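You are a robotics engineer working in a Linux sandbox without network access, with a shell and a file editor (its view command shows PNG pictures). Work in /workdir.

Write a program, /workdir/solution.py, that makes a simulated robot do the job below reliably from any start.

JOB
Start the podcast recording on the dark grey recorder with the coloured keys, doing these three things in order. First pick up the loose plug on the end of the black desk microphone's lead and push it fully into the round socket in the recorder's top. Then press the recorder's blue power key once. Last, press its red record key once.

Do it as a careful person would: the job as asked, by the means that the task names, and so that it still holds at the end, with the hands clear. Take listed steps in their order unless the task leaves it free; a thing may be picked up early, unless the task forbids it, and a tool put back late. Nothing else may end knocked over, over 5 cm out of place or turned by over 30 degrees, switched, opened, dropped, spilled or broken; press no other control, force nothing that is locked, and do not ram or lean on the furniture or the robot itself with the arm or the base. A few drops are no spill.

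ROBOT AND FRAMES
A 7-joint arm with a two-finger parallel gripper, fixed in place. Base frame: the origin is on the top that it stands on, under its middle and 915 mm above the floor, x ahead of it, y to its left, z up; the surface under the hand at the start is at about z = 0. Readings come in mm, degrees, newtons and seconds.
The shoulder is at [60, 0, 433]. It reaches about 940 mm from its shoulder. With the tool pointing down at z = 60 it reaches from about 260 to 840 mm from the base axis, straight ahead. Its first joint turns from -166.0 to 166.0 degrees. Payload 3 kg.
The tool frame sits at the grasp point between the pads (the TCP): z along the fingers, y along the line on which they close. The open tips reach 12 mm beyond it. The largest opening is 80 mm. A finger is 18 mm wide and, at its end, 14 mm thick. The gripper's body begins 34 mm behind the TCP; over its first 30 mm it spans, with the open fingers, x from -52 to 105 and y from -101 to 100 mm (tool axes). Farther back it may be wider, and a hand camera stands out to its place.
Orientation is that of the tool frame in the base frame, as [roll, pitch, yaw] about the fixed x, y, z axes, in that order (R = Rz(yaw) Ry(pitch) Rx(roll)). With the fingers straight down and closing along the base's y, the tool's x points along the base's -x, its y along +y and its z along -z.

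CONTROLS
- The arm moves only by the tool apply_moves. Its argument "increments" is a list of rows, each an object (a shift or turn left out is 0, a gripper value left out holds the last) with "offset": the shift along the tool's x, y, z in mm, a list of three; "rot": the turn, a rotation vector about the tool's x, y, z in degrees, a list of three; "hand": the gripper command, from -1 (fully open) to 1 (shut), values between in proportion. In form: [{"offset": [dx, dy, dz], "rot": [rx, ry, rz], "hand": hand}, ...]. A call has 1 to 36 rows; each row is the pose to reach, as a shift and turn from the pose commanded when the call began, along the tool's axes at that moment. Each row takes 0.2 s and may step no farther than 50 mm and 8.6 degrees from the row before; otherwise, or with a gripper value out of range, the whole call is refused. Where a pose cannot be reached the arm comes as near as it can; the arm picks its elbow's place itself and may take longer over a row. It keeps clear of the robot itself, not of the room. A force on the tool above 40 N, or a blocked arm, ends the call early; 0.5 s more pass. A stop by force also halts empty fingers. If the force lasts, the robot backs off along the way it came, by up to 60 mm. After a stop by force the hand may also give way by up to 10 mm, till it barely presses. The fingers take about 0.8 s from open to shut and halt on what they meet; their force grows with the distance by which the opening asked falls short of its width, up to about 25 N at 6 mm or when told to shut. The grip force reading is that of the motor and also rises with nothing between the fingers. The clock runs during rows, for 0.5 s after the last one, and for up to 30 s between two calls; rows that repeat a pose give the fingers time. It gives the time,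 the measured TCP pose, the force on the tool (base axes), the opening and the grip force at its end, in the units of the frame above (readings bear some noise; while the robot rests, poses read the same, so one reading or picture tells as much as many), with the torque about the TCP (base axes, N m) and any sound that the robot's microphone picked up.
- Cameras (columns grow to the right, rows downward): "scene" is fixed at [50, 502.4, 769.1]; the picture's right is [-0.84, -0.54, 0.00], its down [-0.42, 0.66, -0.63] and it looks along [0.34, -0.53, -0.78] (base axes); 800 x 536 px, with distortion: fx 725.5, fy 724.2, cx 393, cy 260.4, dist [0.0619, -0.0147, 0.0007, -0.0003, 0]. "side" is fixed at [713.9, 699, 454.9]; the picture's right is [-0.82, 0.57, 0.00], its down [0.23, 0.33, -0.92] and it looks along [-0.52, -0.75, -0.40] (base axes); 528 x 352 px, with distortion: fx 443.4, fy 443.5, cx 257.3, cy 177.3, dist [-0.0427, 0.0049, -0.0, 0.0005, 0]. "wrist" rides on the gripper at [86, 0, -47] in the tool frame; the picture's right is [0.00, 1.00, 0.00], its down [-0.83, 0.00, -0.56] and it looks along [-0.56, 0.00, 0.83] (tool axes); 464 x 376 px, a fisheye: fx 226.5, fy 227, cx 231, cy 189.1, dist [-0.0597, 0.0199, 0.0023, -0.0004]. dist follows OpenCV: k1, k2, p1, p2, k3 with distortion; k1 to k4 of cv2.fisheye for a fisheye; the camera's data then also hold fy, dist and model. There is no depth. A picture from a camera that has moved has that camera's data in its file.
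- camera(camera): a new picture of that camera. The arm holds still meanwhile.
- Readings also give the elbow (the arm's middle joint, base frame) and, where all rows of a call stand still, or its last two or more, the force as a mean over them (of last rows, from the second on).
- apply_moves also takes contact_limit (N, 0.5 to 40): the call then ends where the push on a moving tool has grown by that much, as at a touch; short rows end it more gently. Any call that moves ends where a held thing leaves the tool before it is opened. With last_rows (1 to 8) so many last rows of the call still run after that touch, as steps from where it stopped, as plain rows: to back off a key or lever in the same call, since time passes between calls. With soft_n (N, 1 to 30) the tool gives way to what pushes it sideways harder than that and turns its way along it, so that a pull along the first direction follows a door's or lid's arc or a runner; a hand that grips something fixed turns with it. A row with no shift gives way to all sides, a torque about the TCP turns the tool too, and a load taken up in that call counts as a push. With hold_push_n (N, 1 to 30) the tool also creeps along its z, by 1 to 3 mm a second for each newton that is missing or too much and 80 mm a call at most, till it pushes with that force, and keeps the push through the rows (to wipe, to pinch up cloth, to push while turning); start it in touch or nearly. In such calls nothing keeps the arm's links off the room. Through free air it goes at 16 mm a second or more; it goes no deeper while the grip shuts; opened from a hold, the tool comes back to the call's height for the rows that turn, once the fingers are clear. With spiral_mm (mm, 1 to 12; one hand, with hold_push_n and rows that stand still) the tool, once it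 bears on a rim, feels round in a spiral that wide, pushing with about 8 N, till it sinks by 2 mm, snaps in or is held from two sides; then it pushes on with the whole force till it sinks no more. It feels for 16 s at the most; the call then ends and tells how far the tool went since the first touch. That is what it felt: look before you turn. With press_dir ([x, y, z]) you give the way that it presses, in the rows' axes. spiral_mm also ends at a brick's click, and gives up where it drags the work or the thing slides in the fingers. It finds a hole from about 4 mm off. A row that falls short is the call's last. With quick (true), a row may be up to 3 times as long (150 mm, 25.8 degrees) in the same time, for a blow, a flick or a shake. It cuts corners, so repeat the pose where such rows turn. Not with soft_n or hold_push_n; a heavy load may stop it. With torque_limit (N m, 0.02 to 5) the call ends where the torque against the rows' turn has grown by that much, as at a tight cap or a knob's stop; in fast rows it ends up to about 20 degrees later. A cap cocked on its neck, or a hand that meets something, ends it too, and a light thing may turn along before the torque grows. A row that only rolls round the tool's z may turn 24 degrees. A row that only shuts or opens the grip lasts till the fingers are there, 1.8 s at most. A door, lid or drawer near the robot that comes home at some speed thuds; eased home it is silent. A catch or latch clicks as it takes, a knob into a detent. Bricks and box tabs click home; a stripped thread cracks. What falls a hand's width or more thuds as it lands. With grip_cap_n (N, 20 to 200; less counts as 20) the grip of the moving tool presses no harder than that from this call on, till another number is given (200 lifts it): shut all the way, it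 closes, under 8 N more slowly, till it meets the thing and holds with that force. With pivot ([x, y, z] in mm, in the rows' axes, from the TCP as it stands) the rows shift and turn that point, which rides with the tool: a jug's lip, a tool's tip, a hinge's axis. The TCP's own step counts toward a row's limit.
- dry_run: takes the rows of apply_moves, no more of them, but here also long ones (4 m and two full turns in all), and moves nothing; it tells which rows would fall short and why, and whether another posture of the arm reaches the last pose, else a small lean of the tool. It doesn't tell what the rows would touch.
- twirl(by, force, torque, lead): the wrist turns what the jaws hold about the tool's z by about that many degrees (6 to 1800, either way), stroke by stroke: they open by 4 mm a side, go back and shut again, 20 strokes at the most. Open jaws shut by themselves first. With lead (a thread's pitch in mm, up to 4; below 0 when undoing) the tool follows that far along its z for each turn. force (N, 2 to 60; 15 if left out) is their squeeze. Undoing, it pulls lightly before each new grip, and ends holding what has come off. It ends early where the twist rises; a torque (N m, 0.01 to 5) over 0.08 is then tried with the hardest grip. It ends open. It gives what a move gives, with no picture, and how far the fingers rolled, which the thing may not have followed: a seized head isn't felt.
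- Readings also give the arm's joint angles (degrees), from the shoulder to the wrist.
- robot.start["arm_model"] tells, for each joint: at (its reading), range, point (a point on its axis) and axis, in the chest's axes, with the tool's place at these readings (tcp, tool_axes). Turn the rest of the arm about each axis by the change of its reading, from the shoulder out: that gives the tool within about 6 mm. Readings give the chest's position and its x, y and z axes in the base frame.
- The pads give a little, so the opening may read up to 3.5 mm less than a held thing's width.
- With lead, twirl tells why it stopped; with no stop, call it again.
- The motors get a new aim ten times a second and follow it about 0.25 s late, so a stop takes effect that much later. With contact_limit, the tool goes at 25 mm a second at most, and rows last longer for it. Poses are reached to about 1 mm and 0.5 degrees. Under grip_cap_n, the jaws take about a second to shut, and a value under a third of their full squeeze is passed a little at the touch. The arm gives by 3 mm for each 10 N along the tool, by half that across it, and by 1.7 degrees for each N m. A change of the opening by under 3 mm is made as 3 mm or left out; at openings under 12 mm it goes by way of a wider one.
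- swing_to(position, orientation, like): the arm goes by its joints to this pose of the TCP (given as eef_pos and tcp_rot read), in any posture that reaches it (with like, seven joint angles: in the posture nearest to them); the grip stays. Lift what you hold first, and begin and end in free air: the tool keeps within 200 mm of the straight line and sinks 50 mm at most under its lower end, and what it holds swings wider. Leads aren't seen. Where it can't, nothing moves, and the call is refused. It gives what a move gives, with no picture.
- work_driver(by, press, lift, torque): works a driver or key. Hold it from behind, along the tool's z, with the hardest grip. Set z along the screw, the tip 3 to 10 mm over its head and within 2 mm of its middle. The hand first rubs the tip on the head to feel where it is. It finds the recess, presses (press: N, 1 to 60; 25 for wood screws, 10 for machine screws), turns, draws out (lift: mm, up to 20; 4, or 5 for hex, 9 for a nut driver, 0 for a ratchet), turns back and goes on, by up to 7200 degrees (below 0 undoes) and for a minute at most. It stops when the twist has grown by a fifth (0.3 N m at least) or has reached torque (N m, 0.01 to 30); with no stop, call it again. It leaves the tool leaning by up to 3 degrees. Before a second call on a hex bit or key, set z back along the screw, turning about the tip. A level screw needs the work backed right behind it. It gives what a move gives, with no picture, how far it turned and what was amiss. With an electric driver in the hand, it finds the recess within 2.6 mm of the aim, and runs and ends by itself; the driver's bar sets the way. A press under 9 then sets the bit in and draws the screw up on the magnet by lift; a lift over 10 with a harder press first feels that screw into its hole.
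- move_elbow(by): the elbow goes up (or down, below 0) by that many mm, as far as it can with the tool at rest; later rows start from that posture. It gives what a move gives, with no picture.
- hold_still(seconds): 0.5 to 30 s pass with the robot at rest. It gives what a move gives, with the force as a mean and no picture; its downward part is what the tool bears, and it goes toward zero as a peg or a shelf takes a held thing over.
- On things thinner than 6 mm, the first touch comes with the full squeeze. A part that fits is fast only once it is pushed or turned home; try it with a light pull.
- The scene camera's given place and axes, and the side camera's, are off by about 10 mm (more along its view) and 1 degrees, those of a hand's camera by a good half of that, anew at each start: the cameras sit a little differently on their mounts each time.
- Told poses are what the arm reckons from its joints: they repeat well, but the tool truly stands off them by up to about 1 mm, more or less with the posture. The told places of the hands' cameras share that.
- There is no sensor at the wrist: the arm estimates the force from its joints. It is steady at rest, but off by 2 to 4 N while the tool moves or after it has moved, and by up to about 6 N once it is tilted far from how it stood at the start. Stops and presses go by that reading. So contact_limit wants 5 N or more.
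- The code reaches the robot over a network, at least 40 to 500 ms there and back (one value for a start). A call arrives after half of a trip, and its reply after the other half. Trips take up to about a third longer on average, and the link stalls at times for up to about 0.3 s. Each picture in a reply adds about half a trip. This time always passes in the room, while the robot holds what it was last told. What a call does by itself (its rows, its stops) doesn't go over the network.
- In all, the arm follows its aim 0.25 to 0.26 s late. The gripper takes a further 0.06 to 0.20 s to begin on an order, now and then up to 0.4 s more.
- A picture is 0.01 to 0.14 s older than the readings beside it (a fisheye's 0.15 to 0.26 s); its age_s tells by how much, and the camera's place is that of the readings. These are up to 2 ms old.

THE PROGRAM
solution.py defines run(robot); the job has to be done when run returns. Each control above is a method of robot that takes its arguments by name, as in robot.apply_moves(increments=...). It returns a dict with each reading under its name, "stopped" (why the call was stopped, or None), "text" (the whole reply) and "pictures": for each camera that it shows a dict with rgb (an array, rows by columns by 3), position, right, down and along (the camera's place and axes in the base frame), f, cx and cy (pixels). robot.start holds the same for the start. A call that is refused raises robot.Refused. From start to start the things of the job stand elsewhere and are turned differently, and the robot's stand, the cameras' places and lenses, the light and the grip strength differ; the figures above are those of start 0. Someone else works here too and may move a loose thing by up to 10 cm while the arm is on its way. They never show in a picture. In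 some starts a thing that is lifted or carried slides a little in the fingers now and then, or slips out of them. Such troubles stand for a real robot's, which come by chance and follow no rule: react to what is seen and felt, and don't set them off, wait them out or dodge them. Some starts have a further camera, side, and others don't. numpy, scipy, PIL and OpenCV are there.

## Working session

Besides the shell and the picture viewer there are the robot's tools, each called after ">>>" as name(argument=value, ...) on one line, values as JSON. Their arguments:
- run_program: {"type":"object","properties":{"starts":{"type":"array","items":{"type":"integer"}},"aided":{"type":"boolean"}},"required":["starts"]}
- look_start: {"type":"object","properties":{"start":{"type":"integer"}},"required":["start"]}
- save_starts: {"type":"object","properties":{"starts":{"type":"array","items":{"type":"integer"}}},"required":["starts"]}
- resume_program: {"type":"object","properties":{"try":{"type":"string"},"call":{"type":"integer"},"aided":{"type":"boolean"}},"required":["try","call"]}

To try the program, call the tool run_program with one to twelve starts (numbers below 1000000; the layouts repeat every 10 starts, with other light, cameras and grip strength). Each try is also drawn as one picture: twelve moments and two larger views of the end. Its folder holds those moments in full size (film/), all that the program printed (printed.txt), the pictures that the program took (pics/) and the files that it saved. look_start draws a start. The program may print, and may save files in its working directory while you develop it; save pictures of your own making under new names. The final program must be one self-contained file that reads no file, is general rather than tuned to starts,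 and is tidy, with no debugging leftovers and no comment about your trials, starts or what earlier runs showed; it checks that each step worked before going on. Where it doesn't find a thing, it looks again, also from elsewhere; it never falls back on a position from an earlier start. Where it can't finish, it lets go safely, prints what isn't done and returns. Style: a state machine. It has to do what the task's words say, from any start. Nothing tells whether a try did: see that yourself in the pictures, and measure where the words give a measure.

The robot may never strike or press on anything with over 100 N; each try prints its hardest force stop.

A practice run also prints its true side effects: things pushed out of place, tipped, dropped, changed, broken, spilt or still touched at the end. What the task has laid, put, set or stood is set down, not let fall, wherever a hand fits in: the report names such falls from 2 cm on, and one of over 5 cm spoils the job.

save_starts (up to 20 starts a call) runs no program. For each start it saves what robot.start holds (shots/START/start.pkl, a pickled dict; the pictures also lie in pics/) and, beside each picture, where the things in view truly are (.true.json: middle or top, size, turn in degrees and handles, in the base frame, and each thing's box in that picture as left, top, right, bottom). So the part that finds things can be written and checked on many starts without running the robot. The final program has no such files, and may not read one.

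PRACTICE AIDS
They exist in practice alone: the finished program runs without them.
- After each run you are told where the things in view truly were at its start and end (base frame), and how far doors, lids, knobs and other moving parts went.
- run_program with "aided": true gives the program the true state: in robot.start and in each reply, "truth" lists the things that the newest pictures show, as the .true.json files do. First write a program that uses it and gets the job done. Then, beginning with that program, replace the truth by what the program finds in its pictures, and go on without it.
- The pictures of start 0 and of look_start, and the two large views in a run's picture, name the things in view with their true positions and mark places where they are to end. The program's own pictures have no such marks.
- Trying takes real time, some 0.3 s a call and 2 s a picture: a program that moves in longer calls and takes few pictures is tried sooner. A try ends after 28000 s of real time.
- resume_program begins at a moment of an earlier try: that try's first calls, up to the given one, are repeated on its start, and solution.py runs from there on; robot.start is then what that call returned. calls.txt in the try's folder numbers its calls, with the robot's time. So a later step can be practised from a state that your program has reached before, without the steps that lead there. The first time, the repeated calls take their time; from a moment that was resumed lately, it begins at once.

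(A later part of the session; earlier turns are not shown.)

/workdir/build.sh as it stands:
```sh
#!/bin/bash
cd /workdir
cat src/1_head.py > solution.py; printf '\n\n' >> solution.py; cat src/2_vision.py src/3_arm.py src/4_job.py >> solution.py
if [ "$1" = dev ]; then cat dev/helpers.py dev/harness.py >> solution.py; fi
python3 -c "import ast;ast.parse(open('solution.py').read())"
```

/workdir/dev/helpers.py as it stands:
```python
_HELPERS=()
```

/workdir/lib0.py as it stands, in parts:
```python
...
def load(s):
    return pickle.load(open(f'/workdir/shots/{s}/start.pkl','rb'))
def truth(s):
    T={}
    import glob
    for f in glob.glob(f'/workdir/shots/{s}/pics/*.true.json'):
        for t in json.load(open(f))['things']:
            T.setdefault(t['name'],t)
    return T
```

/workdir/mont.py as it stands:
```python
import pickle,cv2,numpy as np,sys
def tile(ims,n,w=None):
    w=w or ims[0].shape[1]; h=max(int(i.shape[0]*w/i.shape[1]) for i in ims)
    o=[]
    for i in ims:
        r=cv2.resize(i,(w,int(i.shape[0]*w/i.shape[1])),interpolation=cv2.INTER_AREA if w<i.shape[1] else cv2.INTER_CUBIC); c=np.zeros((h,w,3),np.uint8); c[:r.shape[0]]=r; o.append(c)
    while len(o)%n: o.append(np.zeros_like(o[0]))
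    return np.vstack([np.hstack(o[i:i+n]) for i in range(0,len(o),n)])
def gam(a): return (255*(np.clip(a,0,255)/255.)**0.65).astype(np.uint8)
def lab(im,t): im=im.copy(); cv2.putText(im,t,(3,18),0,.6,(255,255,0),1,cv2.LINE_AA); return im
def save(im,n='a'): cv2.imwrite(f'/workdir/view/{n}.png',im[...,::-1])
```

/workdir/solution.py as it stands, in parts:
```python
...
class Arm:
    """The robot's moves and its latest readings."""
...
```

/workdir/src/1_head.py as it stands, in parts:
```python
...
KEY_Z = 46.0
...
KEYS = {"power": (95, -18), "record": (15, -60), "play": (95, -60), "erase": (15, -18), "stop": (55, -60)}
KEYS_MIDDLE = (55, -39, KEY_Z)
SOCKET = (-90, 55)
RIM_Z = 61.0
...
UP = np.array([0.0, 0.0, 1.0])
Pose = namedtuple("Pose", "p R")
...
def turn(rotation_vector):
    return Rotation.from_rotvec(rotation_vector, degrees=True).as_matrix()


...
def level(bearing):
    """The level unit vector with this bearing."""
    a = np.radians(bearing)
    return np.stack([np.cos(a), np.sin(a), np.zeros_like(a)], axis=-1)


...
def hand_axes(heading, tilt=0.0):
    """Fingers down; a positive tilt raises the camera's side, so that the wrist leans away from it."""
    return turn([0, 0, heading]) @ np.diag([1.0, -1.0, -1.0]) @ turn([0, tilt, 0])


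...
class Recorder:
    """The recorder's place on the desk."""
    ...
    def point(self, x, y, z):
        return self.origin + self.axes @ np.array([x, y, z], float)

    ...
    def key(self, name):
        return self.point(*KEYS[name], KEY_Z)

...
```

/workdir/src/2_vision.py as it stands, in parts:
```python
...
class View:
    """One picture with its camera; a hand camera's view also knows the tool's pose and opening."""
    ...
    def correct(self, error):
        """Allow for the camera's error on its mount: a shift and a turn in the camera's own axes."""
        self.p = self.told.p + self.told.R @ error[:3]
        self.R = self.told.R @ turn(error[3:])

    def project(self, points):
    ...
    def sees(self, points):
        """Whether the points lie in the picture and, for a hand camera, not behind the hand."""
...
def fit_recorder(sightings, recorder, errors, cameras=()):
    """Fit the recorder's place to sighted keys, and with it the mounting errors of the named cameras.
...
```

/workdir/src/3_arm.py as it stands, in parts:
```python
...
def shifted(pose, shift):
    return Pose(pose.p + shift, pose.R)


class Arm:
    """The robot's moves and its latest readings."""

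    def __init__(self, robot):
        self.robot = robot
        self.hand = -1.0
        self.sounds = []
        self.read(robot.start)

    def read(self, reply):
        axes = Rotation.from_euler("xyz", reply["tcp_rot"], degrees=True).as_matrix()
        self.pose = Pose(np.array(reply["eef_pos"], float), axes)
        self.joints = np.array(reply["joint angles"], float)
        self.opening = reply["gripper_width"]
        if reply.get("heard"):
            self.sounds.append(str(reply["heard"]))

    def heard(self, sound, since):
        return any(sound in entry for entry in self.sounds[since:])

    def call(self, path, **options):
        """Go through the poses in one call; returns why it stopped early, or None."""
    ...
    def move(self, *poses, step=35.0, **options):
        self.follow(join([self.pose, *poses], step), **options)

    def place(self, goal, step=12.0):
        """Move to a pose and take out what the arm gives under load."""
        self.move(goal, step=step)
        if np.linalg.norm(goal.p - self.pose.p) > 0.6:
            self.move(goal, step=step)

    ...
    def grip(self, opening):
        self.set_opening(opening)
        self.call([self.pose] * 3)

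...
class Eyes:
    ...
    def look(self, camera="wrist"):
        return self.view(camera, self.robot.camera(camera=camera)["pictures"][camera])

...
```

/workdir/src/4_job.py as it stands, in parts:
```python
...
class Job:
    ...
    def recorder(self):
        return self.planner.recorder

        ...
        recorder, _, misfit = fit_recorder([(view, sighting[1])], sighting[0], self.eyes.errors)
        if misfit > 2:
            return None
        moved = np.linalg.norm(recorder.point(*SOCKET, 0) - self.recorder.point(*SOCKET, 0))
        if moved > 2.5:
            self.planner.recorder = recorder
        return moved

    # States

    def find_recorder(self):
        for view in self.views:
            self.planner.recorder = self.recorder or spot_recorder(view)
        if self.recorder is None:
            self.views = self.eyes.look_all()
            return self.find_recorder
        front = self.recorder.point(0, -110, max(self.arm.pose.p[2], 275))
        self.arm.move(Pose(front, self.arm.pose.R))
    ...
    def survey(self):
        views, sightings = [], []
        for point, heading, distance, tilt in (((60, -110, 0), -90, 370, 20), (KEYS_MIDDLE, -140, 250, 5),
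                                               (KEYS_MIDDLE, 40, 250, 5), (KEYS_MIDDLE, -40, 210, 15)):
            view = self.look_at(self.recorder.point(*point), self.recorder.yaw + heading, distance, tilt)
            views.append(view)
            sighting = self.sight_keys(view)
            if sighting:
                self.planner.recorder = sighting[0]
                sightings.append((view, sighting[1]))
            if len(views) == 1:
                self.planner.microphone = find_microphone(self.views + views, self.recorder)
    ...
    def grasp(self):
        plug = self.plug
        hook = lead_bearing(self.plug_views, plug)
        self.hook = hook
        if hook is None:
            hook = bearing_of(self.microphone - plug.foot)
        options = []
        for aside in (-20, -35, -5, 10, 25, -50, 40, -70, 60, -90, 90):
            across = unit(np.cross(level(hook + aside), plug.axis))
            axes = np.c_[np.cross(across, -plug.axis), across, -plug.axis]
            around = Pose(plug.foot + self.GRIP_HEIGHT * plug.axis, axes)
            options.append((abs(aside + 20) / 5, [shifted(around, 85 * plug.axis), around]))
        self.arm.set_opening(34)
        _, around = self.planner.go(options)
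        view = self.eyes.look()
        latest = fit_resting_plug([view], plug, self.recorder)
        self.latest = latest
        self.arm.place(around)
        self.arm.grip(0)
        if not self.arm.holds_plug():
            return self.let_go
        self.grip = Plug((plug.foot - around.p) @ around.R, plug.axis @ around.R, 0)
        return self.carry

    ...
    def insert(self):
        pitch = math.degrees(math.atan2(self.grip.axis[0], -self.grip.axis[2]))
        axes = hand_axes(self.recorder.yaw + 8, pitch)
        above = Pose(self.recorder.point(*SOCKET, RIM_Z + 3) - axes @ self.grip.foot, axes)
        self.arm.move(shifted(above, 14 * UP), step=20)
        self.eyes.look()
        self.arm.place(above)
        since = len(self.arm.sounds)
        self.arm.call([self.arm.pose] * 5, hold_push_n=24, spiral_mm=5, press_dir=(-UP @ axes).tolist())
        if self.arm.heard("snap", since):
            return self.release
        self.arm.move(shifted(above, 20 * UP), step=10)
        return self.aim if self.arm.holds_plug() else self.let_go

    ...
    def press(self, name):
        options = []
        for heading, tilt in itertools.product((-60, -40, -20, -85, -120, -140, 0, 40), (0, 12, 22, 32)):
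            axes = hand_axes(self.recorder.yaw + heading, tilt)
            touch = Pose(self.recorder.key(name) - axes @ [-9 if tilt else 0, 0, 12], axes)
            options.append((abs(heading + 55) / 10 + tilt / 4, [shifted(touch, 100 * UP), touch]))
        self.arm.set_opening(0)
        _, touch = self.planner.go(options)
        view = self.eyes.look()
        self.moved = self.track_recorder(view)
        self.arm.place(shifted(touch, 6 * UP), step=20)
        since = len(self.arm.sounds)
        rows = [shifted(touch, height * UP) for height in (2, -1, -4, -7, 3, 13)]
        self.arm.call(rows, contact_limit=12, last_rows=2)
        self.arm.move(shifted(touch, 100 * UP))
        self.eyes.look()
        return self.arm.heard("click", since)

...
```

View /workdir/runs/005_start20/film.png

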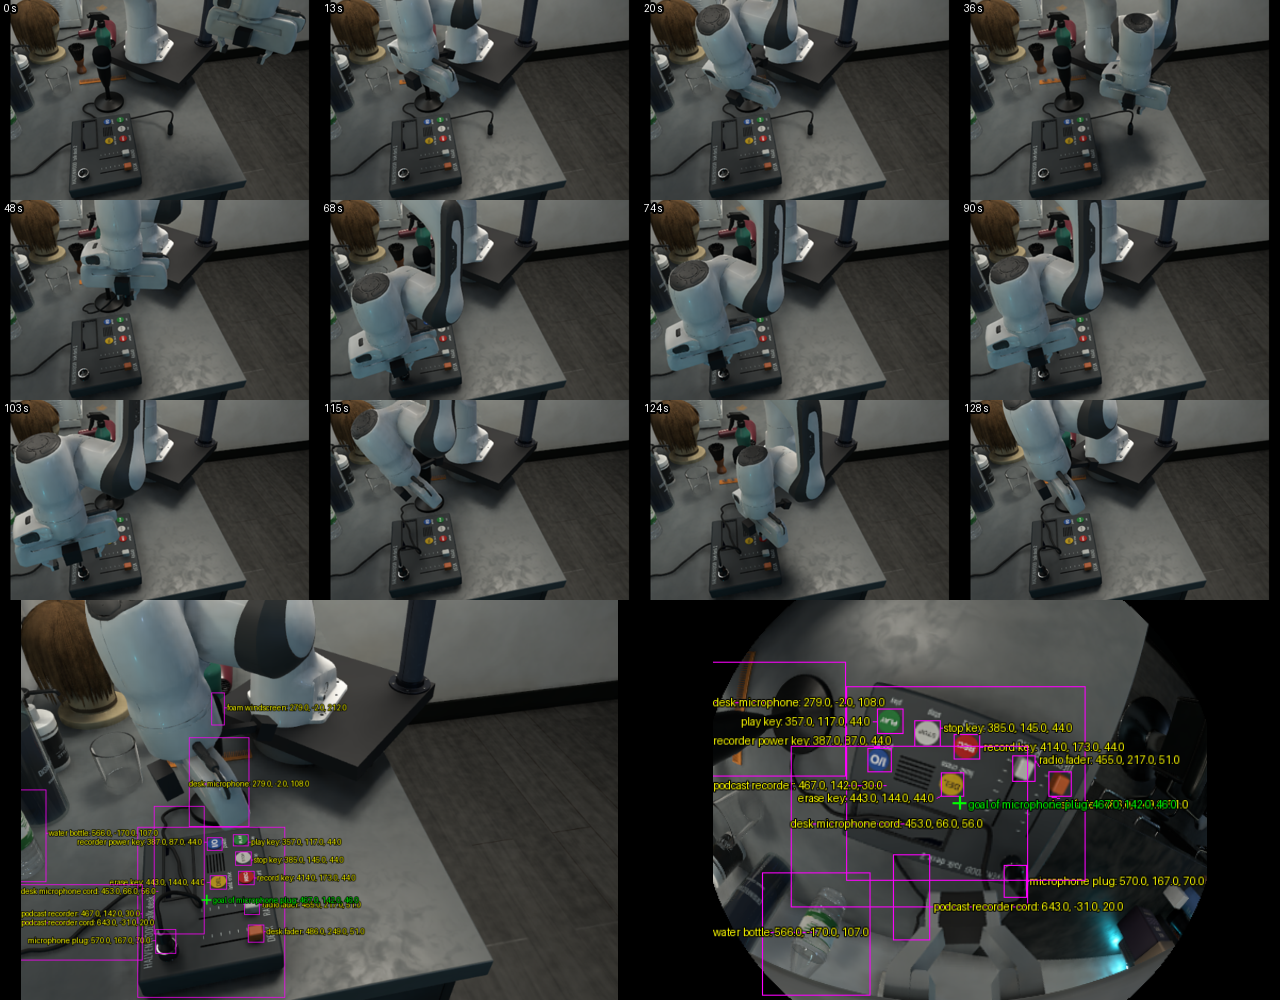

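```bash
cd /workdir && cat > rep.py <<'EOF'
import sys,time,pickle,glob
exec(open('/workdir/src/1_head.py').read()+open('/workdir/src/2_vision.py').read()+open('/workdir/src/3_arm.py').read())
from mont import *
np.set_printoptions(precision=1,suppress=True,linewidth=200)
def things(rep):
    t=rep.get('truth') or []
    if isinstance(t,dict): t=t.get('things',t)
    return {x['name']:x for x in t}
def getlog(d): return pickle.load(open((d if '/' in d else glob.glob(f'/workdir/runs/*_start{d}')[-1] if False else sorted(glob.glob(f'/workdir/runs/*_start{d}'))[-1])+'/log.pkl','rb'))
def pose_of(r): return Pose(np.array(r['eef_pos']),Rotation.from_euler('xyz',r['tcp_rot'],degrees=True).as_matrix())
def mount_of(d):
    v=View('wrist',d['pictures']['wrist']); R=pose_of(d).R
    return Pose((v.told.p-d['eef_pos'])@R,R.T@v.told.R)
def views_of(L):
    m=mount_of(L[0]['reply']); err=[e for e in L if e['kind']=='state'][-1]['job']['errors']; out=[]; T={}
    for i,e in enumerate(L):
        if 'reply' in e: T={**T,**things(e['reply'])}
        if e['kind'] in('camera','start'):
            for c,p in e['reply']['pictures'].items():
                v=View(c,p,m if c=='wrist' else None,e.get('opening',80)); v.correct(err.get(c,np.zeros(6))); v.state=e.get('state','start'); v.truth=T; v.i=i; out.append(v)
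    return out
def calls(L,states=None):
    T={}
    for i,e in enumerate(L):
        if 'reply' in e: T={**T,**things(e['reply'])}
        if e['kind']=='apply_moves' and (not states or e['state'] in states):
            r=e['reply']; p=T.get('microphone plug',{})
            print(i,e['state'],len(e['args']['increments']),r['time_s'],r['eef_pos'],r['tcp_rot'],'F',r['force'],'w',r['gripper_width'],r.get('heard') or '',(r['stopped'] or '')[:70],p.get('centre'),p.get('tilt'))
def pics(d,states=None,name='a',n=5,w=380):
    V=[v for v in views_of(getlog(d)) if not states or v.state in states]
    save(tile([lab(gam(v.lens['rgb']),f'{v.i} {v.state}') for v in V],n,w),name)
if __name__=='__main__':
    if sys.argv[1]=='calls': calls(getlog(sys.argv[2]),sys.argv[3:])
    elif sys.argv[1]=='pics': pics(sys.argv[2],sys.argv[3:])
EOF
python3 rep.py calls 20; python3 rep.py pics 20
```

```text
1 find_recorder 10 2.9 [381.2, 211.7, 322.6] [-179.9, -0.1, 180.0] F [0.5, 0.4, 0.0] w 80.0   [283.0, 266.0, 25.0] 0
3 survey 10 5.5 [319.5, 188.6, 285.2] [179.8, -20.0, 134.5] F [0.1, -0.7, 0.7] w 80.0   [283.0, 266.0, 25.0] 0
5 survey 10 9.1 [400.2, 170.5, 209.0] [-179.8, -4.9, 85.0] F [0.1, -0.3, 0.1] w 80.0   [283.0, 266.0, 25.0] 0
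7 survey 13 12.8 [397.4, 129.5, 209.3] [-179.9, -4.8, 175.2] F [-0.3, 0.0, 0.0] w 80.0   [283.0, 266.0, 25.0] 0
8 survey 15 16.4 [394.9, 88.6, 210.2] [179.9, -4.8, -95.2] F [-1.3, 1.2, -0.2] w 80.0   [283.0, 266.0, 25.0] 0
10 survey 14 20.3 [401.8, 131.0, 175.9] [-179.6, -14.7, -174.8] F [0.1, -0.4, 0.1] w 80.0   [283.0, 266.0, 25.0] 0
14 inspect_plug 9 26.7 [264.2, 250.5, 135.9] [179.8, -0.1, -139.2] F [-0.4, -1.8, 0.4] w 80.0   [283.0, 266.0, 25.0] 0
16 inspect_plug 17 31.1 [294.5, 248.4, 135.1] [-179.9, 0.1, -49.0] F [-0.1, 0.4, 0.2] w 80.0   [283.0, 266.0, 25.0] 0
19 grasp 21 36.4 [280.5, 266.4, 116.2] [179.9, 0.8, -167.2] F [-0.5, -0.1, 0.2] w 33.8   [283.0, 266.0, 25.0] 0
21 grasp 10 39.4 [281.0, 267.0, 33.1] [179.8, 0.8, -167.1] F [-3.0, -0.7, 8.7] w 33.8   [285.0, 266.0, 26.0] 5
22 grasp 3 40.6 [282.1, 267.2, 31.3] [179.8, 0.9, -167.1] F [-3.5, -0.8, 10.3] w 33.8   [286.0, 266.0, 26.0] 6
23 grasp 3 42.3 [282.6, 266.7, 31.1] [179.8, 1.1, -167.1] F [-2.4, -1.3, 11.1] w 17.9   [287.0, 268.0, 26.0] 5
25 carry 7 44.4 [282.8, 240.9, 78.5] [179.8, 0.9, -167.2] F [-1.4, -0.3, -0.6] w 17.9   [288.0, 242.0, 73.0] 5
27 carry 14 48.2 [412.2, 204.5, 238.2] [179.8, -0.2, -149.1] F [-1.6, -1.4, -1.3] w 17.9   [416.0, 207.0, 233.0] 6
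28 carry 15 51.9 [485.8, 110.0, 110.5] [179.9, -0.2, -126.0] F [0.5, -0.8, 0.7] w 17.9   [489.0, 113.0, 105.0] 6
30 aim 3 53.2 [486.3, 108.8, 109.9] [180.0, 0.2, -126.5] F [0.0, -0.6, 0.6] w 17.9   [489.0, 112.0, 105.0] 6
33 insert 7 55.6 [567.6, 166.1, 108.0] [-179.9, -2.4, -126.1] F [-0.4, -1.2, -1.2] w 17.9   [571.0, 169.0, 102.0] 9
35 insert 4 57.4 [568.6, 165.9, 94.4] [-179.8, -2.0, -126.6] F [0.7, -0.5, 0.3] w 17.9   [572.0, 169.0, 89.0] 8
36 insert 5 68.5 [568.5, 164.8, 81.0] [178.8, -1.2, -126.0] F [-0.4, 0.3, 3.7] w 17.9  stopped in row 5: it sank and bears again, or is held from two sides;  [571.0, 168.0, 75.0] 7
37 insert 6 70.3 [567.9, 166.0, 112.8] [179.9, -2.1, -126.1] F [0.2, -0.3, -2.3] w 17.9   [571.0, 169.0, 107.0] 8
39 aim 5 72.0 [485.5, 109.5, 110.8] [-179.7, -0.1, -126.5] F [-0.1, -0.2, -0.1] w 17.9   [489.0, 113.0, 105.0] 6
42 insert 7 74.4 [567.2, 164.2, 109.1] [179.6, -1.4, -126.5] F [-1.6, -1.3, -0.8] w 17.9   [570.0, 168.0, 103.0] 7
44 insert 4 76.2 [567.0, 164.4, 95.8] [-179.9, -1.3, -126.0] F [-0.7, -0.6, 2.5] w 17.9   [570.0, 168.0, 90.0] 7
45 insert 5 84.1 [568.1, 165.0, 80.9] [179.4, -1.2, -126.0] F [0.5, 0.2, 4.6] w 17.9  stopped in row 5: it sank and bears again, or is held from two sides;  [571.0, 168.0, 75.0] 7
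46 insert 6 86.0 [566.0, 164.3, 114.1] [-180.0, -1.3, -126.5] F [-1.0, -0.2, -1.0] w 17.9   [569.0, 168.0, 109.0] 7
48 aim 5 87.7 [486.2, 109.0, 110.4] [-179.9, 0.2, -126.5] F [0.0, 0.3, 0.3] w 17.9   [489.0, 112.0, 105.0] 5
51 insert 7 90.1 [565.7, 162.9, 109.0] [179.9, 1.7, -126.1] F [-0.9, -0.8, 0.7] w 17.9   [569.0, 167.0, 104.0] 4
53 insert 4 91.9 [565.5, 163.2, 96.8] [-180.0, 2.1, -126.1] F [0.3, -1.0, 1.6] w 17.9   [569.0, 167.0, 91.0] 3
54 insert 3 93.1 [565.5, 163.1, 95.7] [180.0, 2.1, -126.6] F [0.0, -0.4, 1.0] w 17.9   [569.0, 167.0, 90.0] 3
55 insert 5 97.6 [566.7, 163.0, 75.5] [179.7, 3.0, -126.5] F [-0.5, -0.6, 2.2] w 17.9 snap stopped in row 5: it sank and bears again, or is held from two sides;  [570.0, 167.0, 70.0] 3
57 release 3 99.5 [567.2, 163.1, 77.5] [179.9, 3.2, -126.6] F [-0.4, -1.2, 5.4] w 80.0   [570.0, 167.0, 70.0] 3
58 release 13 102.8 [590.7, 195.4, 175.0] [179.8, 3.1, -126.6] F [-0.4, -0.1, -0.6] w 80.0   [570.0, 167.0, 70.0] 3
60 check_plug 14 106.2 [548.8, 177.2, 179.4] [-179.8, 0.1, 155.9] F [-1.0, 0.5, -1.3] w 80.0   [570.0, 167.0, 70.0] 3
63 press_power 8 109.0 [381.9, 88.9, 161.2] [-179.9, -22.0, 165.3] F [0.1, 1.5, 0.3] w 0.0   [570.0, 167.0, 70.0] 3
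65 press_power 7 111.4 [382.4, 88.2, 66.8] [180.0, -22.1, 165.8] F [0.2, 0.1, 0.4] w 0.0   [570.0, 167.0, 70.0] 3
66 press_power 6 113.8 [383.4, 88.3, 68.5] [180.0, -22.1, 165.8] F [-0.6, -0.7, -2.8] w 0.0 click  [570.0, 167.0, 70.0] 3
67 press_power 5 115.4 [382.3, 87.6, 160.5] [-179.9, -22.1, 165.8] F [0.7, -0.1, -1.0] w 0.0   [570.0, 167.0, 70.0] 3
70 press_record 6 117.6 [413.0, 174.7, 157.7] [179.8, 0.2, 165.5] F [0.1, -1.0, 0.0] w 0.0   [570.0, 167.0, 70.0] 3
72 press_record 7 120.0 [412.0, 173.5, 64.4] [-179.8, -0.2, 165.5] F [-0.3, -0.1, -0.2] w 0.0   [570.0, 167.0, 70.0] 3
73 press_record 3 121.2 [412.8, 173.8, 64.0] [179.8, 0.2, 165.5] F [-0.2, 0.1, 0.0] w 0.0   [570.0, 167.0, 70.0] 3
74 press_record 6 123.7 [412.3, 173.6, 65.5] [-179.9, -0.1, 165.8] F [-0.2, -1.1, -0.4] w 0.0 click  [570.0, 167.0, 70.0] 3
75 press_record 5 125.3 [411.8, 173.8, 158.4] [-180.0, 0.0, 165.8] F [1.0, -0.4, 0.2] w 0.0   [570.0, 167.0, 70.0] 3
78 finish 5 127.3 [438.2, 154.1, 218.5] [-179.9, -9.9, 155.8] F [0.5, -0.4, -0.4] w 0.0   [570.0, 167.0, 70.0] 3
```

View /workdir/view/a.png

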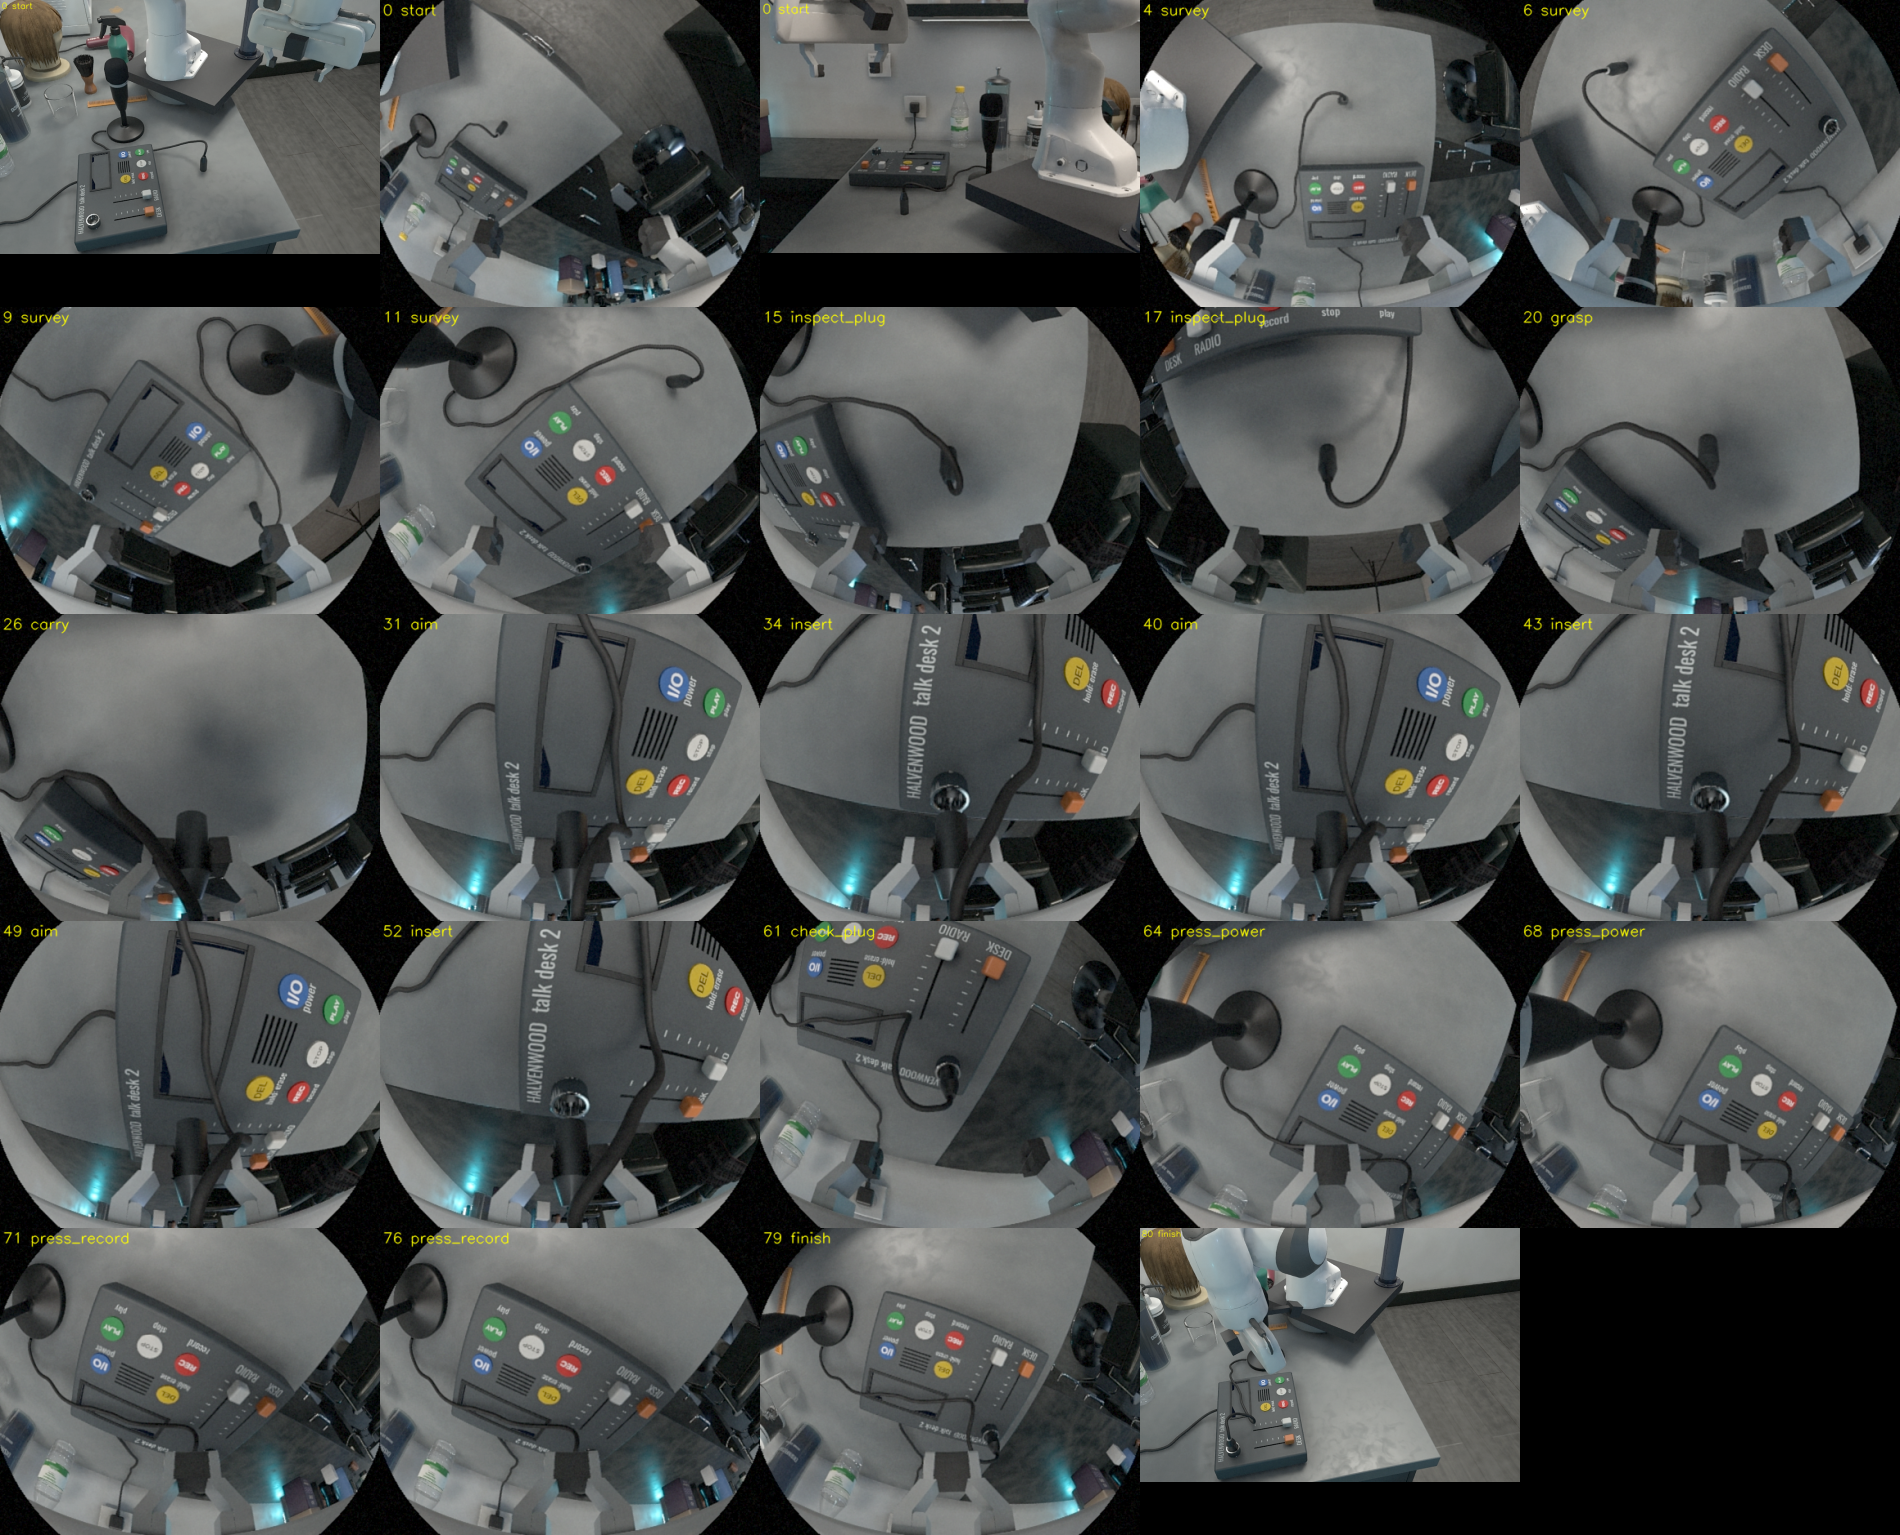

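```bash
cd /workdir && cat > t7.py <<'EOF'
from rep import *
L=getlog('20')
print(L[66]['reply']['text'][-420:]); print(L[36]['reply']['text'][-420:])
for e in L:
    if e['kind']=='state':
        j=e['job']; print(e['name'],round(e['cpu'],1),{k:j.get(k) for k in {'survey':['rec','mic','errors'],'find_plug':['candidates'],'inspect_plug':['plug'],'grasp':['hook','latest','grip'],'carry':['carry_risk'],'aim':['moved','grip'],'check_plug':['seated'],'press_power':['moved'],'press_record':['moved']}.get(e['name'],[])})
V=views_of(L); ims=[]
for v in V:
    if v.i in(26,31,34,49):
        t=v.truth['microphone plug']; print(v.i,t,(np.array(t['centre'])-v.tool.p)@v.tool.R)
        c=cv2.resize(gam(v.lens['rgb'][225:376,165:300]*1.5),None,fx=4,fy=4,interpolation=cv2.INTER_CUBIC); ims.append(c)
save(tile(ims,4,450))
EOF
python3 t7.py
```

```text
t: [180.0, -22.1, 165.8]
force: [-0.6, -0.7, -2.8]
ft_torque: [0.01, -0.05, -0.26]
gripper_width: 0.0
finger_force: 31.2
joint angles: [41.6, 31.7, -21.9, 145.7, 47.6, 33.0, -11.5]
elbow: [253.2, 131.1, 662.0]
joints allow a turn about the tool's z of: [140.0, -280.0]
a touch in row 5; it went on from row 6
chest position: [-0.1, 0.1, 433.0]
chest axes: [[1.0, 0.0, 0.0], [0.0, 1.0, 0.0], [0.0, 0.0, 1.0]]
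heard: click
int angles: [34.7, 39.3, -13.7, 123.7, 25.5, 21.5, -54.2]
elbow: [286.8, 132.9, 626.9]
joints allow a turn about the tool's z of: [200.0, -210.0]
the tool went since the first touch: [-0.1, -0.9, -2.9]
chest position: [-0.1, 0.1, 433.0]
chest axes: [[1.0, 0.0, 0.0001], [0.0, 1.0, 0.0], [-0.0001, 0.0, 1.0]]
stopped in row 5: it sank and bears again, or is held from two sides; the commanded pose is now the measured one
find_recorder 0.2 {}
survey 2.4 {'rec': ('rec', np.float64(465.787354276742), np.float64(142.64873485092343), np.float64(225.65825453917972)), 'mic': array([284. ,  -3.4,   0. ]), 'errors': {'wrist': array([-0.5, -2.1,  3.9, -0. ,  0.2,  0. ]), 'scene': array([  4.8,   5.4, -12.9,  -0.1,  -0.2,  -0.8]), 'side': array([ 5.3,  0.9,  2.5, -0. ,  0.2, -0.3])}}
find_plug 2.4 {'candidates': [(array([280. , 264.6,   0. ]), array([0., 0., 1.]), np.float64(6.917969846725464)), (array([496. ,  92.6,  43. ]), array([0., 0., 1.]), np.float64(2.7788004554985535)), (array([312. , 116.6,   0. ]), array([0., 0., 1.]), np.float64(2.5076758190279915))]}
inspect_plug 0.2 {'plug': (array([282.1, 266.8,   0.5]), array([-0., -0.,  1.]), np.float64(0.7962962962962963))}
grasp 0.1 {'hook': -147.10060117452863, 'latest': (array([282.4, 266.6,   0.2]), array([0.1, 0. , 1. ]), np.float64(0.8148148148148148)), 'grip': (array([-0. ,  0. , 30.5]), array([-0.,  0., -1.]), 0)}
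carry 0.0 {'carry_risk': np.float64(0.0)}
aim 0.2 {'moved': np.float64(0.9459023017292112), 'grip': (array([-3.1,  1.6, 30. ]), array([ 0.,  0., -1.]), np.float64(0.8571428571428571))}
insert 0.0 {}
aim 0.1 {'moved': np.float64(0.6283518416779745), 'grip': (array([-4.8,  1.3, 31.6]), array([ 0.,  0., -1.]), np.float64(0.9285714285714286))}
insert 0.0 {}
aim 0.1 {'moved': np.float64(0.6571033712666331), 'grip': (array([-4.8,  1.4, 32.2]), array([-0.,  0., -1.]), np.float64(0.9285714285714286))}
insert 0.0 {}
release 0.0 {}
check_plug 0.0 {'seated': np.float64(0.1847091822397141)}
press_power 0.3 {'moved': np.float64(0.5765861752379596)}
press_record 0.1 {'moved': np.float64(0.5431349016028978)}
finish 0.0 {}
26 {'name': 'microphone plug', 'centre': [288.0, 242.0, 73.0], 'size': [19.0, 19.0, 50.0], 'yaw': 171.0, 'tilt': 5, 'foot_top_z': [47.0, 99.0]} [-5.1 -0.   5.7]
31 {'name': 'microphone plug', 'centre': [489.0, 112.0, 105.0], 'size': [19.0, 19.0, 50.0], 'yaw': -149.0, 'tilt': 6, 'foot_top_z': [79.0, 131.0]} [-3.8 -0.   5. ]
34 {'name': 'microphone plug', 'centre': [571.0, 169.0, 102.0], 'size': [19.0, 19.0, 50.0], 'yaw': -149.0, 'tilt': 9, 'foot_top_z': [76.0, 129.0]} [-4.2 -0.7  5.9]
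49 {'name': 'microphone plug', 'centre': [489.0, 112.0, 105.0], 'size': [19.0, 19.0, 50.0], 'yaw': -149.0, 'tilt': 5, 'foot_top_z': [79.0, 131.0]} [-3.6 -0.2  5.8]
```

View /workdir/view/a.png

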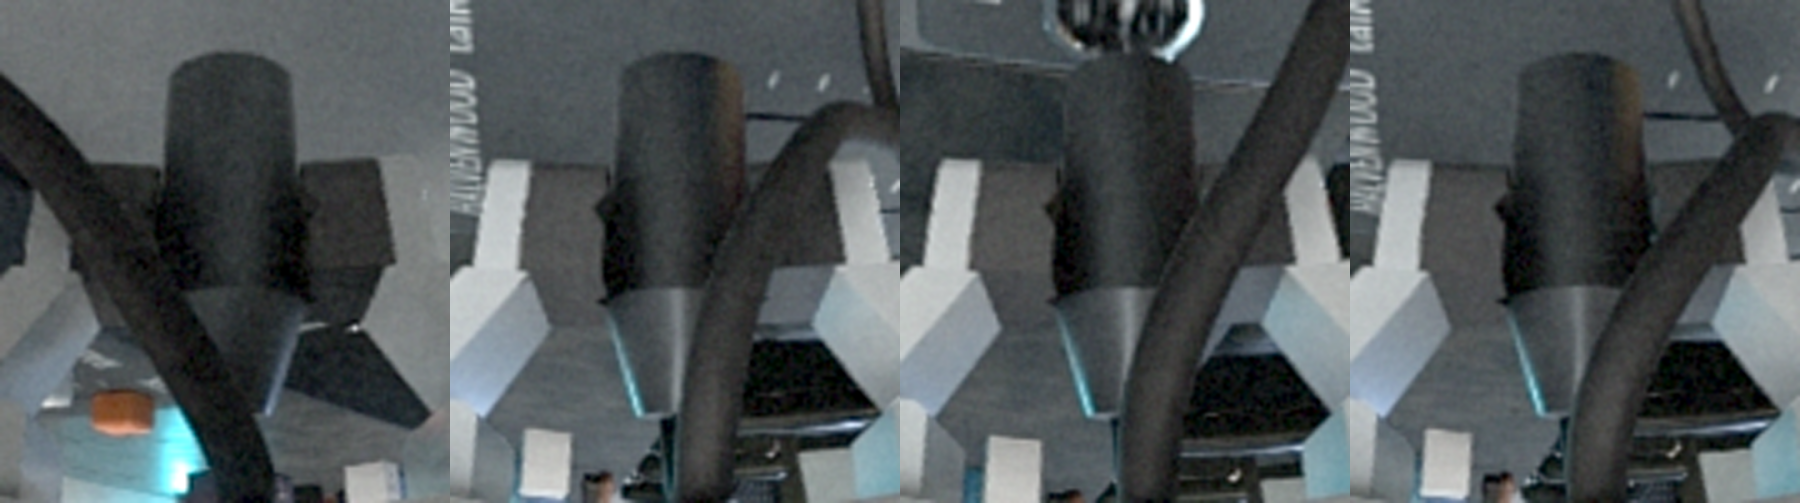

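```bash
cd /workdir && grep -n -i "spiral\|hold_push" runs/005_start20/calls.txt | cut -c1-220; sed -n 28,34p runs/005_start20/calls.txt | cut -c1-200; cat > dev/x1.py <<'EOF'


def run(robot):
    arm=Arm(robot); arm.hand=1.0
    def tell(t,rep=None):
        T={x['name']:x for x in (last[0].get('truth') or [])}; p=T.get('microphone plug',{})
        print(t,arm.pose.p,last[0]['tcp_rot'],last[0]['force'],last[0].get('mean force'),last[0]['ft_torque'],last[0]['time_s'],last[0].get('heard'),last[0]['stopped'],p.get('centre'),p.get('tilt'),T.get('podcast recorder',{}).get('centre'))
    last=[robot.start]; rd=arm.read
    def read(r): last[0]=r; rd(r)
    arm.read=read
    tell('start')
    for sign in (1,-1):
        rows=[{'rot':[0,sign*a,0],'hand':1} for a in (0,0,0,1.5,3,4.5,6,6,6)]
        if sign<0: rows=[{'rot':[0,sign*a,0],'hand':1} for a in (0,0,0,1.5,3,4.5,6,7.5,9,10.5,12,12,12)]
        arm.read(robot.apply_moves(increments=rows,hold_push_n=24,pivot=[0,0,24])); tell(sign)
EOF
./build.sh; cat dev/x1.py >> solution.py
```

```text
28 57.4 s apply_moves
29 68.5 s apply_moves
30 70.3 s apply_moves
31 72.0 s apply_moves
32 72.2 s camera
33 74.4 s apply_moves
34 74.6 s camera
```

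>>> resume_program(try="runs/005_start20", call=29, aided=true)

```text
start 20: the program ran to its end; ended at 74 s after 2 calls; force stops 0; side effects: desk mic plug is still touched; desk mic cord is still touched; picture: runs/006_start20/film.png
truly, at the start (base frame, mm): microphone plug middle [283.0, 266.0, 25.0], turned 177.0 degrees; podcast recorder middle [467.0, 142.0, 30.0], turned -135.0 degrees; recorder power key middle [387.0, 87.0, 44.0], slid to -0.0 (shut 0.0, open 2.0); record key middle [414.0, 173.0, 44.0], slid to -0.0 (shut 0.0, open 2.0); radio fader middle [455.0, 217.0, 51.0], slid to 0.0 (shut 0.0, open 70.0); desk fader middle [486.0, 249.0, 51.0], slid to 0.0 (shut 0.0, open 70.0); stop key middle [385.0, 145.0, 44.0], slid to -0.0 (shut 0.0, open 2.0); play key middle [357.0, 117.0, 44.0], slid to -0.0 (shut 0.0, open 2.0); foam windscreen middle [279.0, -3.0, 212.0], turned -135.0 degrees; desk microphone cord middle [313.0, 100.0, 23.0]
truly, at the end (base frame, mm): microphone plug middle [570.0, 167.0, 70.0], turned -149.0 degrees; podcast recorder middle [467.0, 142.0, 30.0], turned -135.0 degrees; recorder power key middle [387.0, 87.0, 44.0], slid to -0.0 (shut 0.0, open 2.0); record key middle [414.0, 173.0, 44.0], slid to -0.0 (shut 0.0, open 2.0); desk fader middle [486.0, 249.0, 51.0], slid to 0.0 (shut 0.0, open 70.0); radio fader middle [455.0, 217.0, 51.0], slid to 0.0 (shut 0.0, open 70.0); erase key middle [443.0, 144.0, 44.0], slid to -0.0 (shut 0.0, open 2.0); desk microphone cord middle [445.0, 70.0, 51.0]; stop key middle [385.0, 145.0, 44.0], slid to -0.0 (shut 0.0, open 2.0); podcast recorder cord middle [643.0, -31.0, 20.0]; play key middle [357.0, 117.0, 44.0], slid to -0.0 (shut 0.0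, open 2.0); podcast recorder plug middle [734.0, -98.0, 130.0], turned -135.0 degrees; water bottle middle [566.0, -170.0, 107.0], turned -135.0 degrees; desk microphone middle [279.0, -2.0, 108.0], turned -133.0 degrees; lid middle [566.0, -170.0, 210.0], turned -135.0 degrees; foam windscreen middle [279.0, -2.0, 212.0], turned -133.0 degrees
truly, parts that move: recorder power key slides from 0 (shut) to 2 (open) mm: -0 at the start, -0 to -0 on the way, -0 at the end; record key slides from 0 (shut) to 2 (open) mm: -0 at the start, -0 to -0 on the way, -0 at the end; radio fader slides from 0 (shut) to 70 (open) mm: 0 at the start, 0 to 0 on the way, 0 at the end; desk fader slides from 0 (shut) to 70 (open) mm: 0 at the start, 0 to 0 on the way, 0 at the end; stop key slides from 0 (shut) to 2 (open) mm: -0 at the start, -0 to -0 on the way, -0 at the end; play key slides from 0 (shut) to 2 (open) mm: -0 at the start, -0 to -0 on the way, -0 at the end; erase key slides from 0 (shut) to 2 (open) mm: -0 at the start, -0 to -0 on the way, -0 at the end; tool cabinet top drawer slides from 0 (shut) to 430 (open) mm: 0 at the start, 0 to 0 on the way, 0 at the end
start [568.6 164.9  81.1] [178.8, -1.2, -126.0] [-0.4, 0.3, 3.7] [0.2, -0.43, 9.29] [0.0, -0.01, 0.04] 68.5 None stopped in row 5: it sank and bears again, or is held from two sides; the commanded pose is now the measured one [571.0, 168.0, 75.0] 7 [467.0, 142.0, 30.0]
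1 [569.5 166.   80.7] [178.6, -6.5, -125.8] [-11.1, -4.8, 24.8] [-11.68, -4.89, 25.99] [0.31, -0.08, -0.24] 70.9 None None [572.0, 169.0, 75.0] 11 [467.0, 142.0, 30.0]
-1 [567.1 163.3  75.2] [179.0, 5.3, -126.1] [-8.0, -1.3, 21.5] [-7.76, -1.39, 20.75] [-0.02, 0.1, -0.02] 74.2 snap None [570.0, 167.0, 70.0] 4 [467.0, 142.0, 30.0]
```

```bash
cd /workdir && cat > t8.py <<'EOF'
from rep import *
L=getlog('runs/005_start20'); m=mount_of(L[0]['reply']); pic=L[0]['reply']['pictures']['wrist']
rec=Recorder(467,142,-135); rng=np.random.default_rng(0)
def mk(point,h,d,t):
    axes=hand_axes(rec.yaw+h,t); eye=rec.point(*point)-d*axes@m.R[:,2]; R=axes@m.R
    return View('wrist',dict(pic,position=eye,right=R[:,0],down=R[:,1],along=R[:,2]),m,80)
K=KEYS_MIDDLE
sets={'old':[((60,-110,0),-90,370,20),(K,-140,250,5),(K,40,250,5),(K,-40,210,15)],
'b':[((60,-110,0),-90,370,20),((-20,-20,46),-140,240,5),((40,-120,46),40,240,5),((0,10,46),0,200,10)],
'c':[((60,-110,0),-90,370,20),((-40,-20,46),-140,220,0),((70,-120,46),-140,220,0),((40,-120,46),20,220,0),((0,40,46),20,220,0)],
'd':[((60,-110,0),-90,370,20),((-30,-20,46),-150,200,0),((50,-120,46),-60,200,25),((40,-120,46),20,200,0),((10,40,46),20,200,0)],
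'e':[((60,-110,0),-90,370,20),((-30,-20,46),-150,200,0),((50,-120,46),-150,200,20),((40,-120,46),20,200,0),((10,40,46),20,200,20)],
'f':[((60,-110,0),-90,370,20),((-30,-40,46),-140,200,0),((40,-120,46),20,200,0),((10,40,46),20,200,0)]}
for n,S in sets.items():
    out=[]
    for it in range(25):
        e=rng.normal(size=6)*[4,4,4,.4,.4,.4]; sg=[]
        for s in S:
            v=mk(*s); v.correct(e+rng.normal(size=6)*[.3,.3,.3,.05,.05,.05])
            sg.append((v,{k:v.project(rec.key(k))+rng.normal(size=2)*.12 for k in KEYS if v.sees(rec.key(k)+14*level(np.arange(0,360,45.))).all()}))
        cnt=[len(k) for _,k in sg]; sg=[x for x in sg if len(x[1])>=3]
        r,er,mis=fit_recorder(sg,rec,{},['wrist']); d=er['wrist']-e
        pc=(np.array([0,0,20])-m.p)@m.R; out.append([*(m.R@(d[:3]+np.cross(np.radians(d[3:]),pc))),r.yaw-rec.yaw,np.linalg.norm(r.point(*SOCKET,0)-rec.point(*SOCKET,0))])
    print(n,cnt,np.sqrt(np.mean(np.square(out),0)).round(2).tolist())
EOF
python3 t8.py
```

```text
old [5, 5, 5, 5] [0.5, 0.94, 0.93, 0.35, 1.2]
b [5, 5, 5, 5] [0.58, 0.65, 0.73, 0.17, 0.57]
c [5, 5, 5, 5, 5] [0.66, 0.56, 0.78, 0.14, 0.45]
d [5, 4, 4, 5, 5] [0.5, 0.46, 0.71, 0.14, 0.45]
e [5, 5, 5, 5, 5] [0.45, 0.5, 0.67, 0.17, 0.55]
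f [5, 5, 5, 5] [0.42, 0.38, 0.83, 0.18, 0.53]
```

```bash
cd /workdir && python3 - <<'EOF'
p='src/4_job.py'; s=open(p).read()
s=s.replace("""(((60, -110, 0), -90, 370, 20), (KEYS_MIDDLE, -140, 250, 5),
                                               (KEYS_MIDDLE, 40, 250, 5), (KEYS_MIDDLE, -40, 210, 15))""",
"""(((60, -110, 0), -90, 370, 20), ((-25, -30, KEY_Z), -140, 205, 0),
                                               ((10, 35, KEY_Z), 15, 200, 15), ((40, -110, KEY_Z), 20, 205, 0))""")
s=s.replace("""        if self.arm.heard("snap", since):
            return self.release
        self.arm.move(shifted(above, 20 * UP), step=10)
""","""        if not self.arm.heard("snap", since) and self.foot_height() < RIM_Z - 4:
            pitch = 0
            for target in (-5, 5, -10, 10):
                count = math.ceil(abs(target - pitch) / 1.7)
                swings = [0] * 3 + list(np.linspace(0, target - pitch, count + 1)[1:]) + [target - pitch] * 2
                mouth = self.recorder.point(*SOCKET, RIM_Z - 5)
                rows = [turned_about(self.arm.pose, mouth, [0, swing, 0]) for swing in swings]
                self.arm.call(rows, hold_push_n=24)
                pitch = target
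                if self.arm.heard("snap", since):
                    break
        if self.arm.heard("snap", since):
            return self.release
        self.arm.move(shifted(above, 20 * UP), step=10)
""")
s=s.replace("""    # States
""","""    def foot_height(self):
        return (self.arm.pose.p + self.arm.pose.R @ self.grip.foot)[2]

    # States
""")
s=s.replace("(2, -1, -4, -7, 3, 13)]\n        self.arm.call(rows, contact_limit=12","(2, -1, -4, -6, -6, 3, 13)]\n        self.arm.call(rows, contact_limit=14")
s=s.replace("""        self.arm.place(around)
        self.arm.grip(0)
""","""        self.arm.place(around)
        self.arm.grip(0)
        self.eyes.look()
""")
open(p,'w').write(s)
p='src/3_arm.py'; s=open(p).read()
s=s.replace('''class Arm:''','''def turned_about(pose, point, rotation_vector):
    """The pose after a turn, given in its own axes, about a point."""
    axes = pose.R @ turn(rotation_vector)
    return Pose(point + axes @ ((pose.p - point) @ pose.R), axes)


class Arm:''')
open(p,'w').write(s)
EOF
echo "_HELPERS=('foot_height',)" > dev/helpers.py; ./build.sh dev
```

```text
(no output)
```

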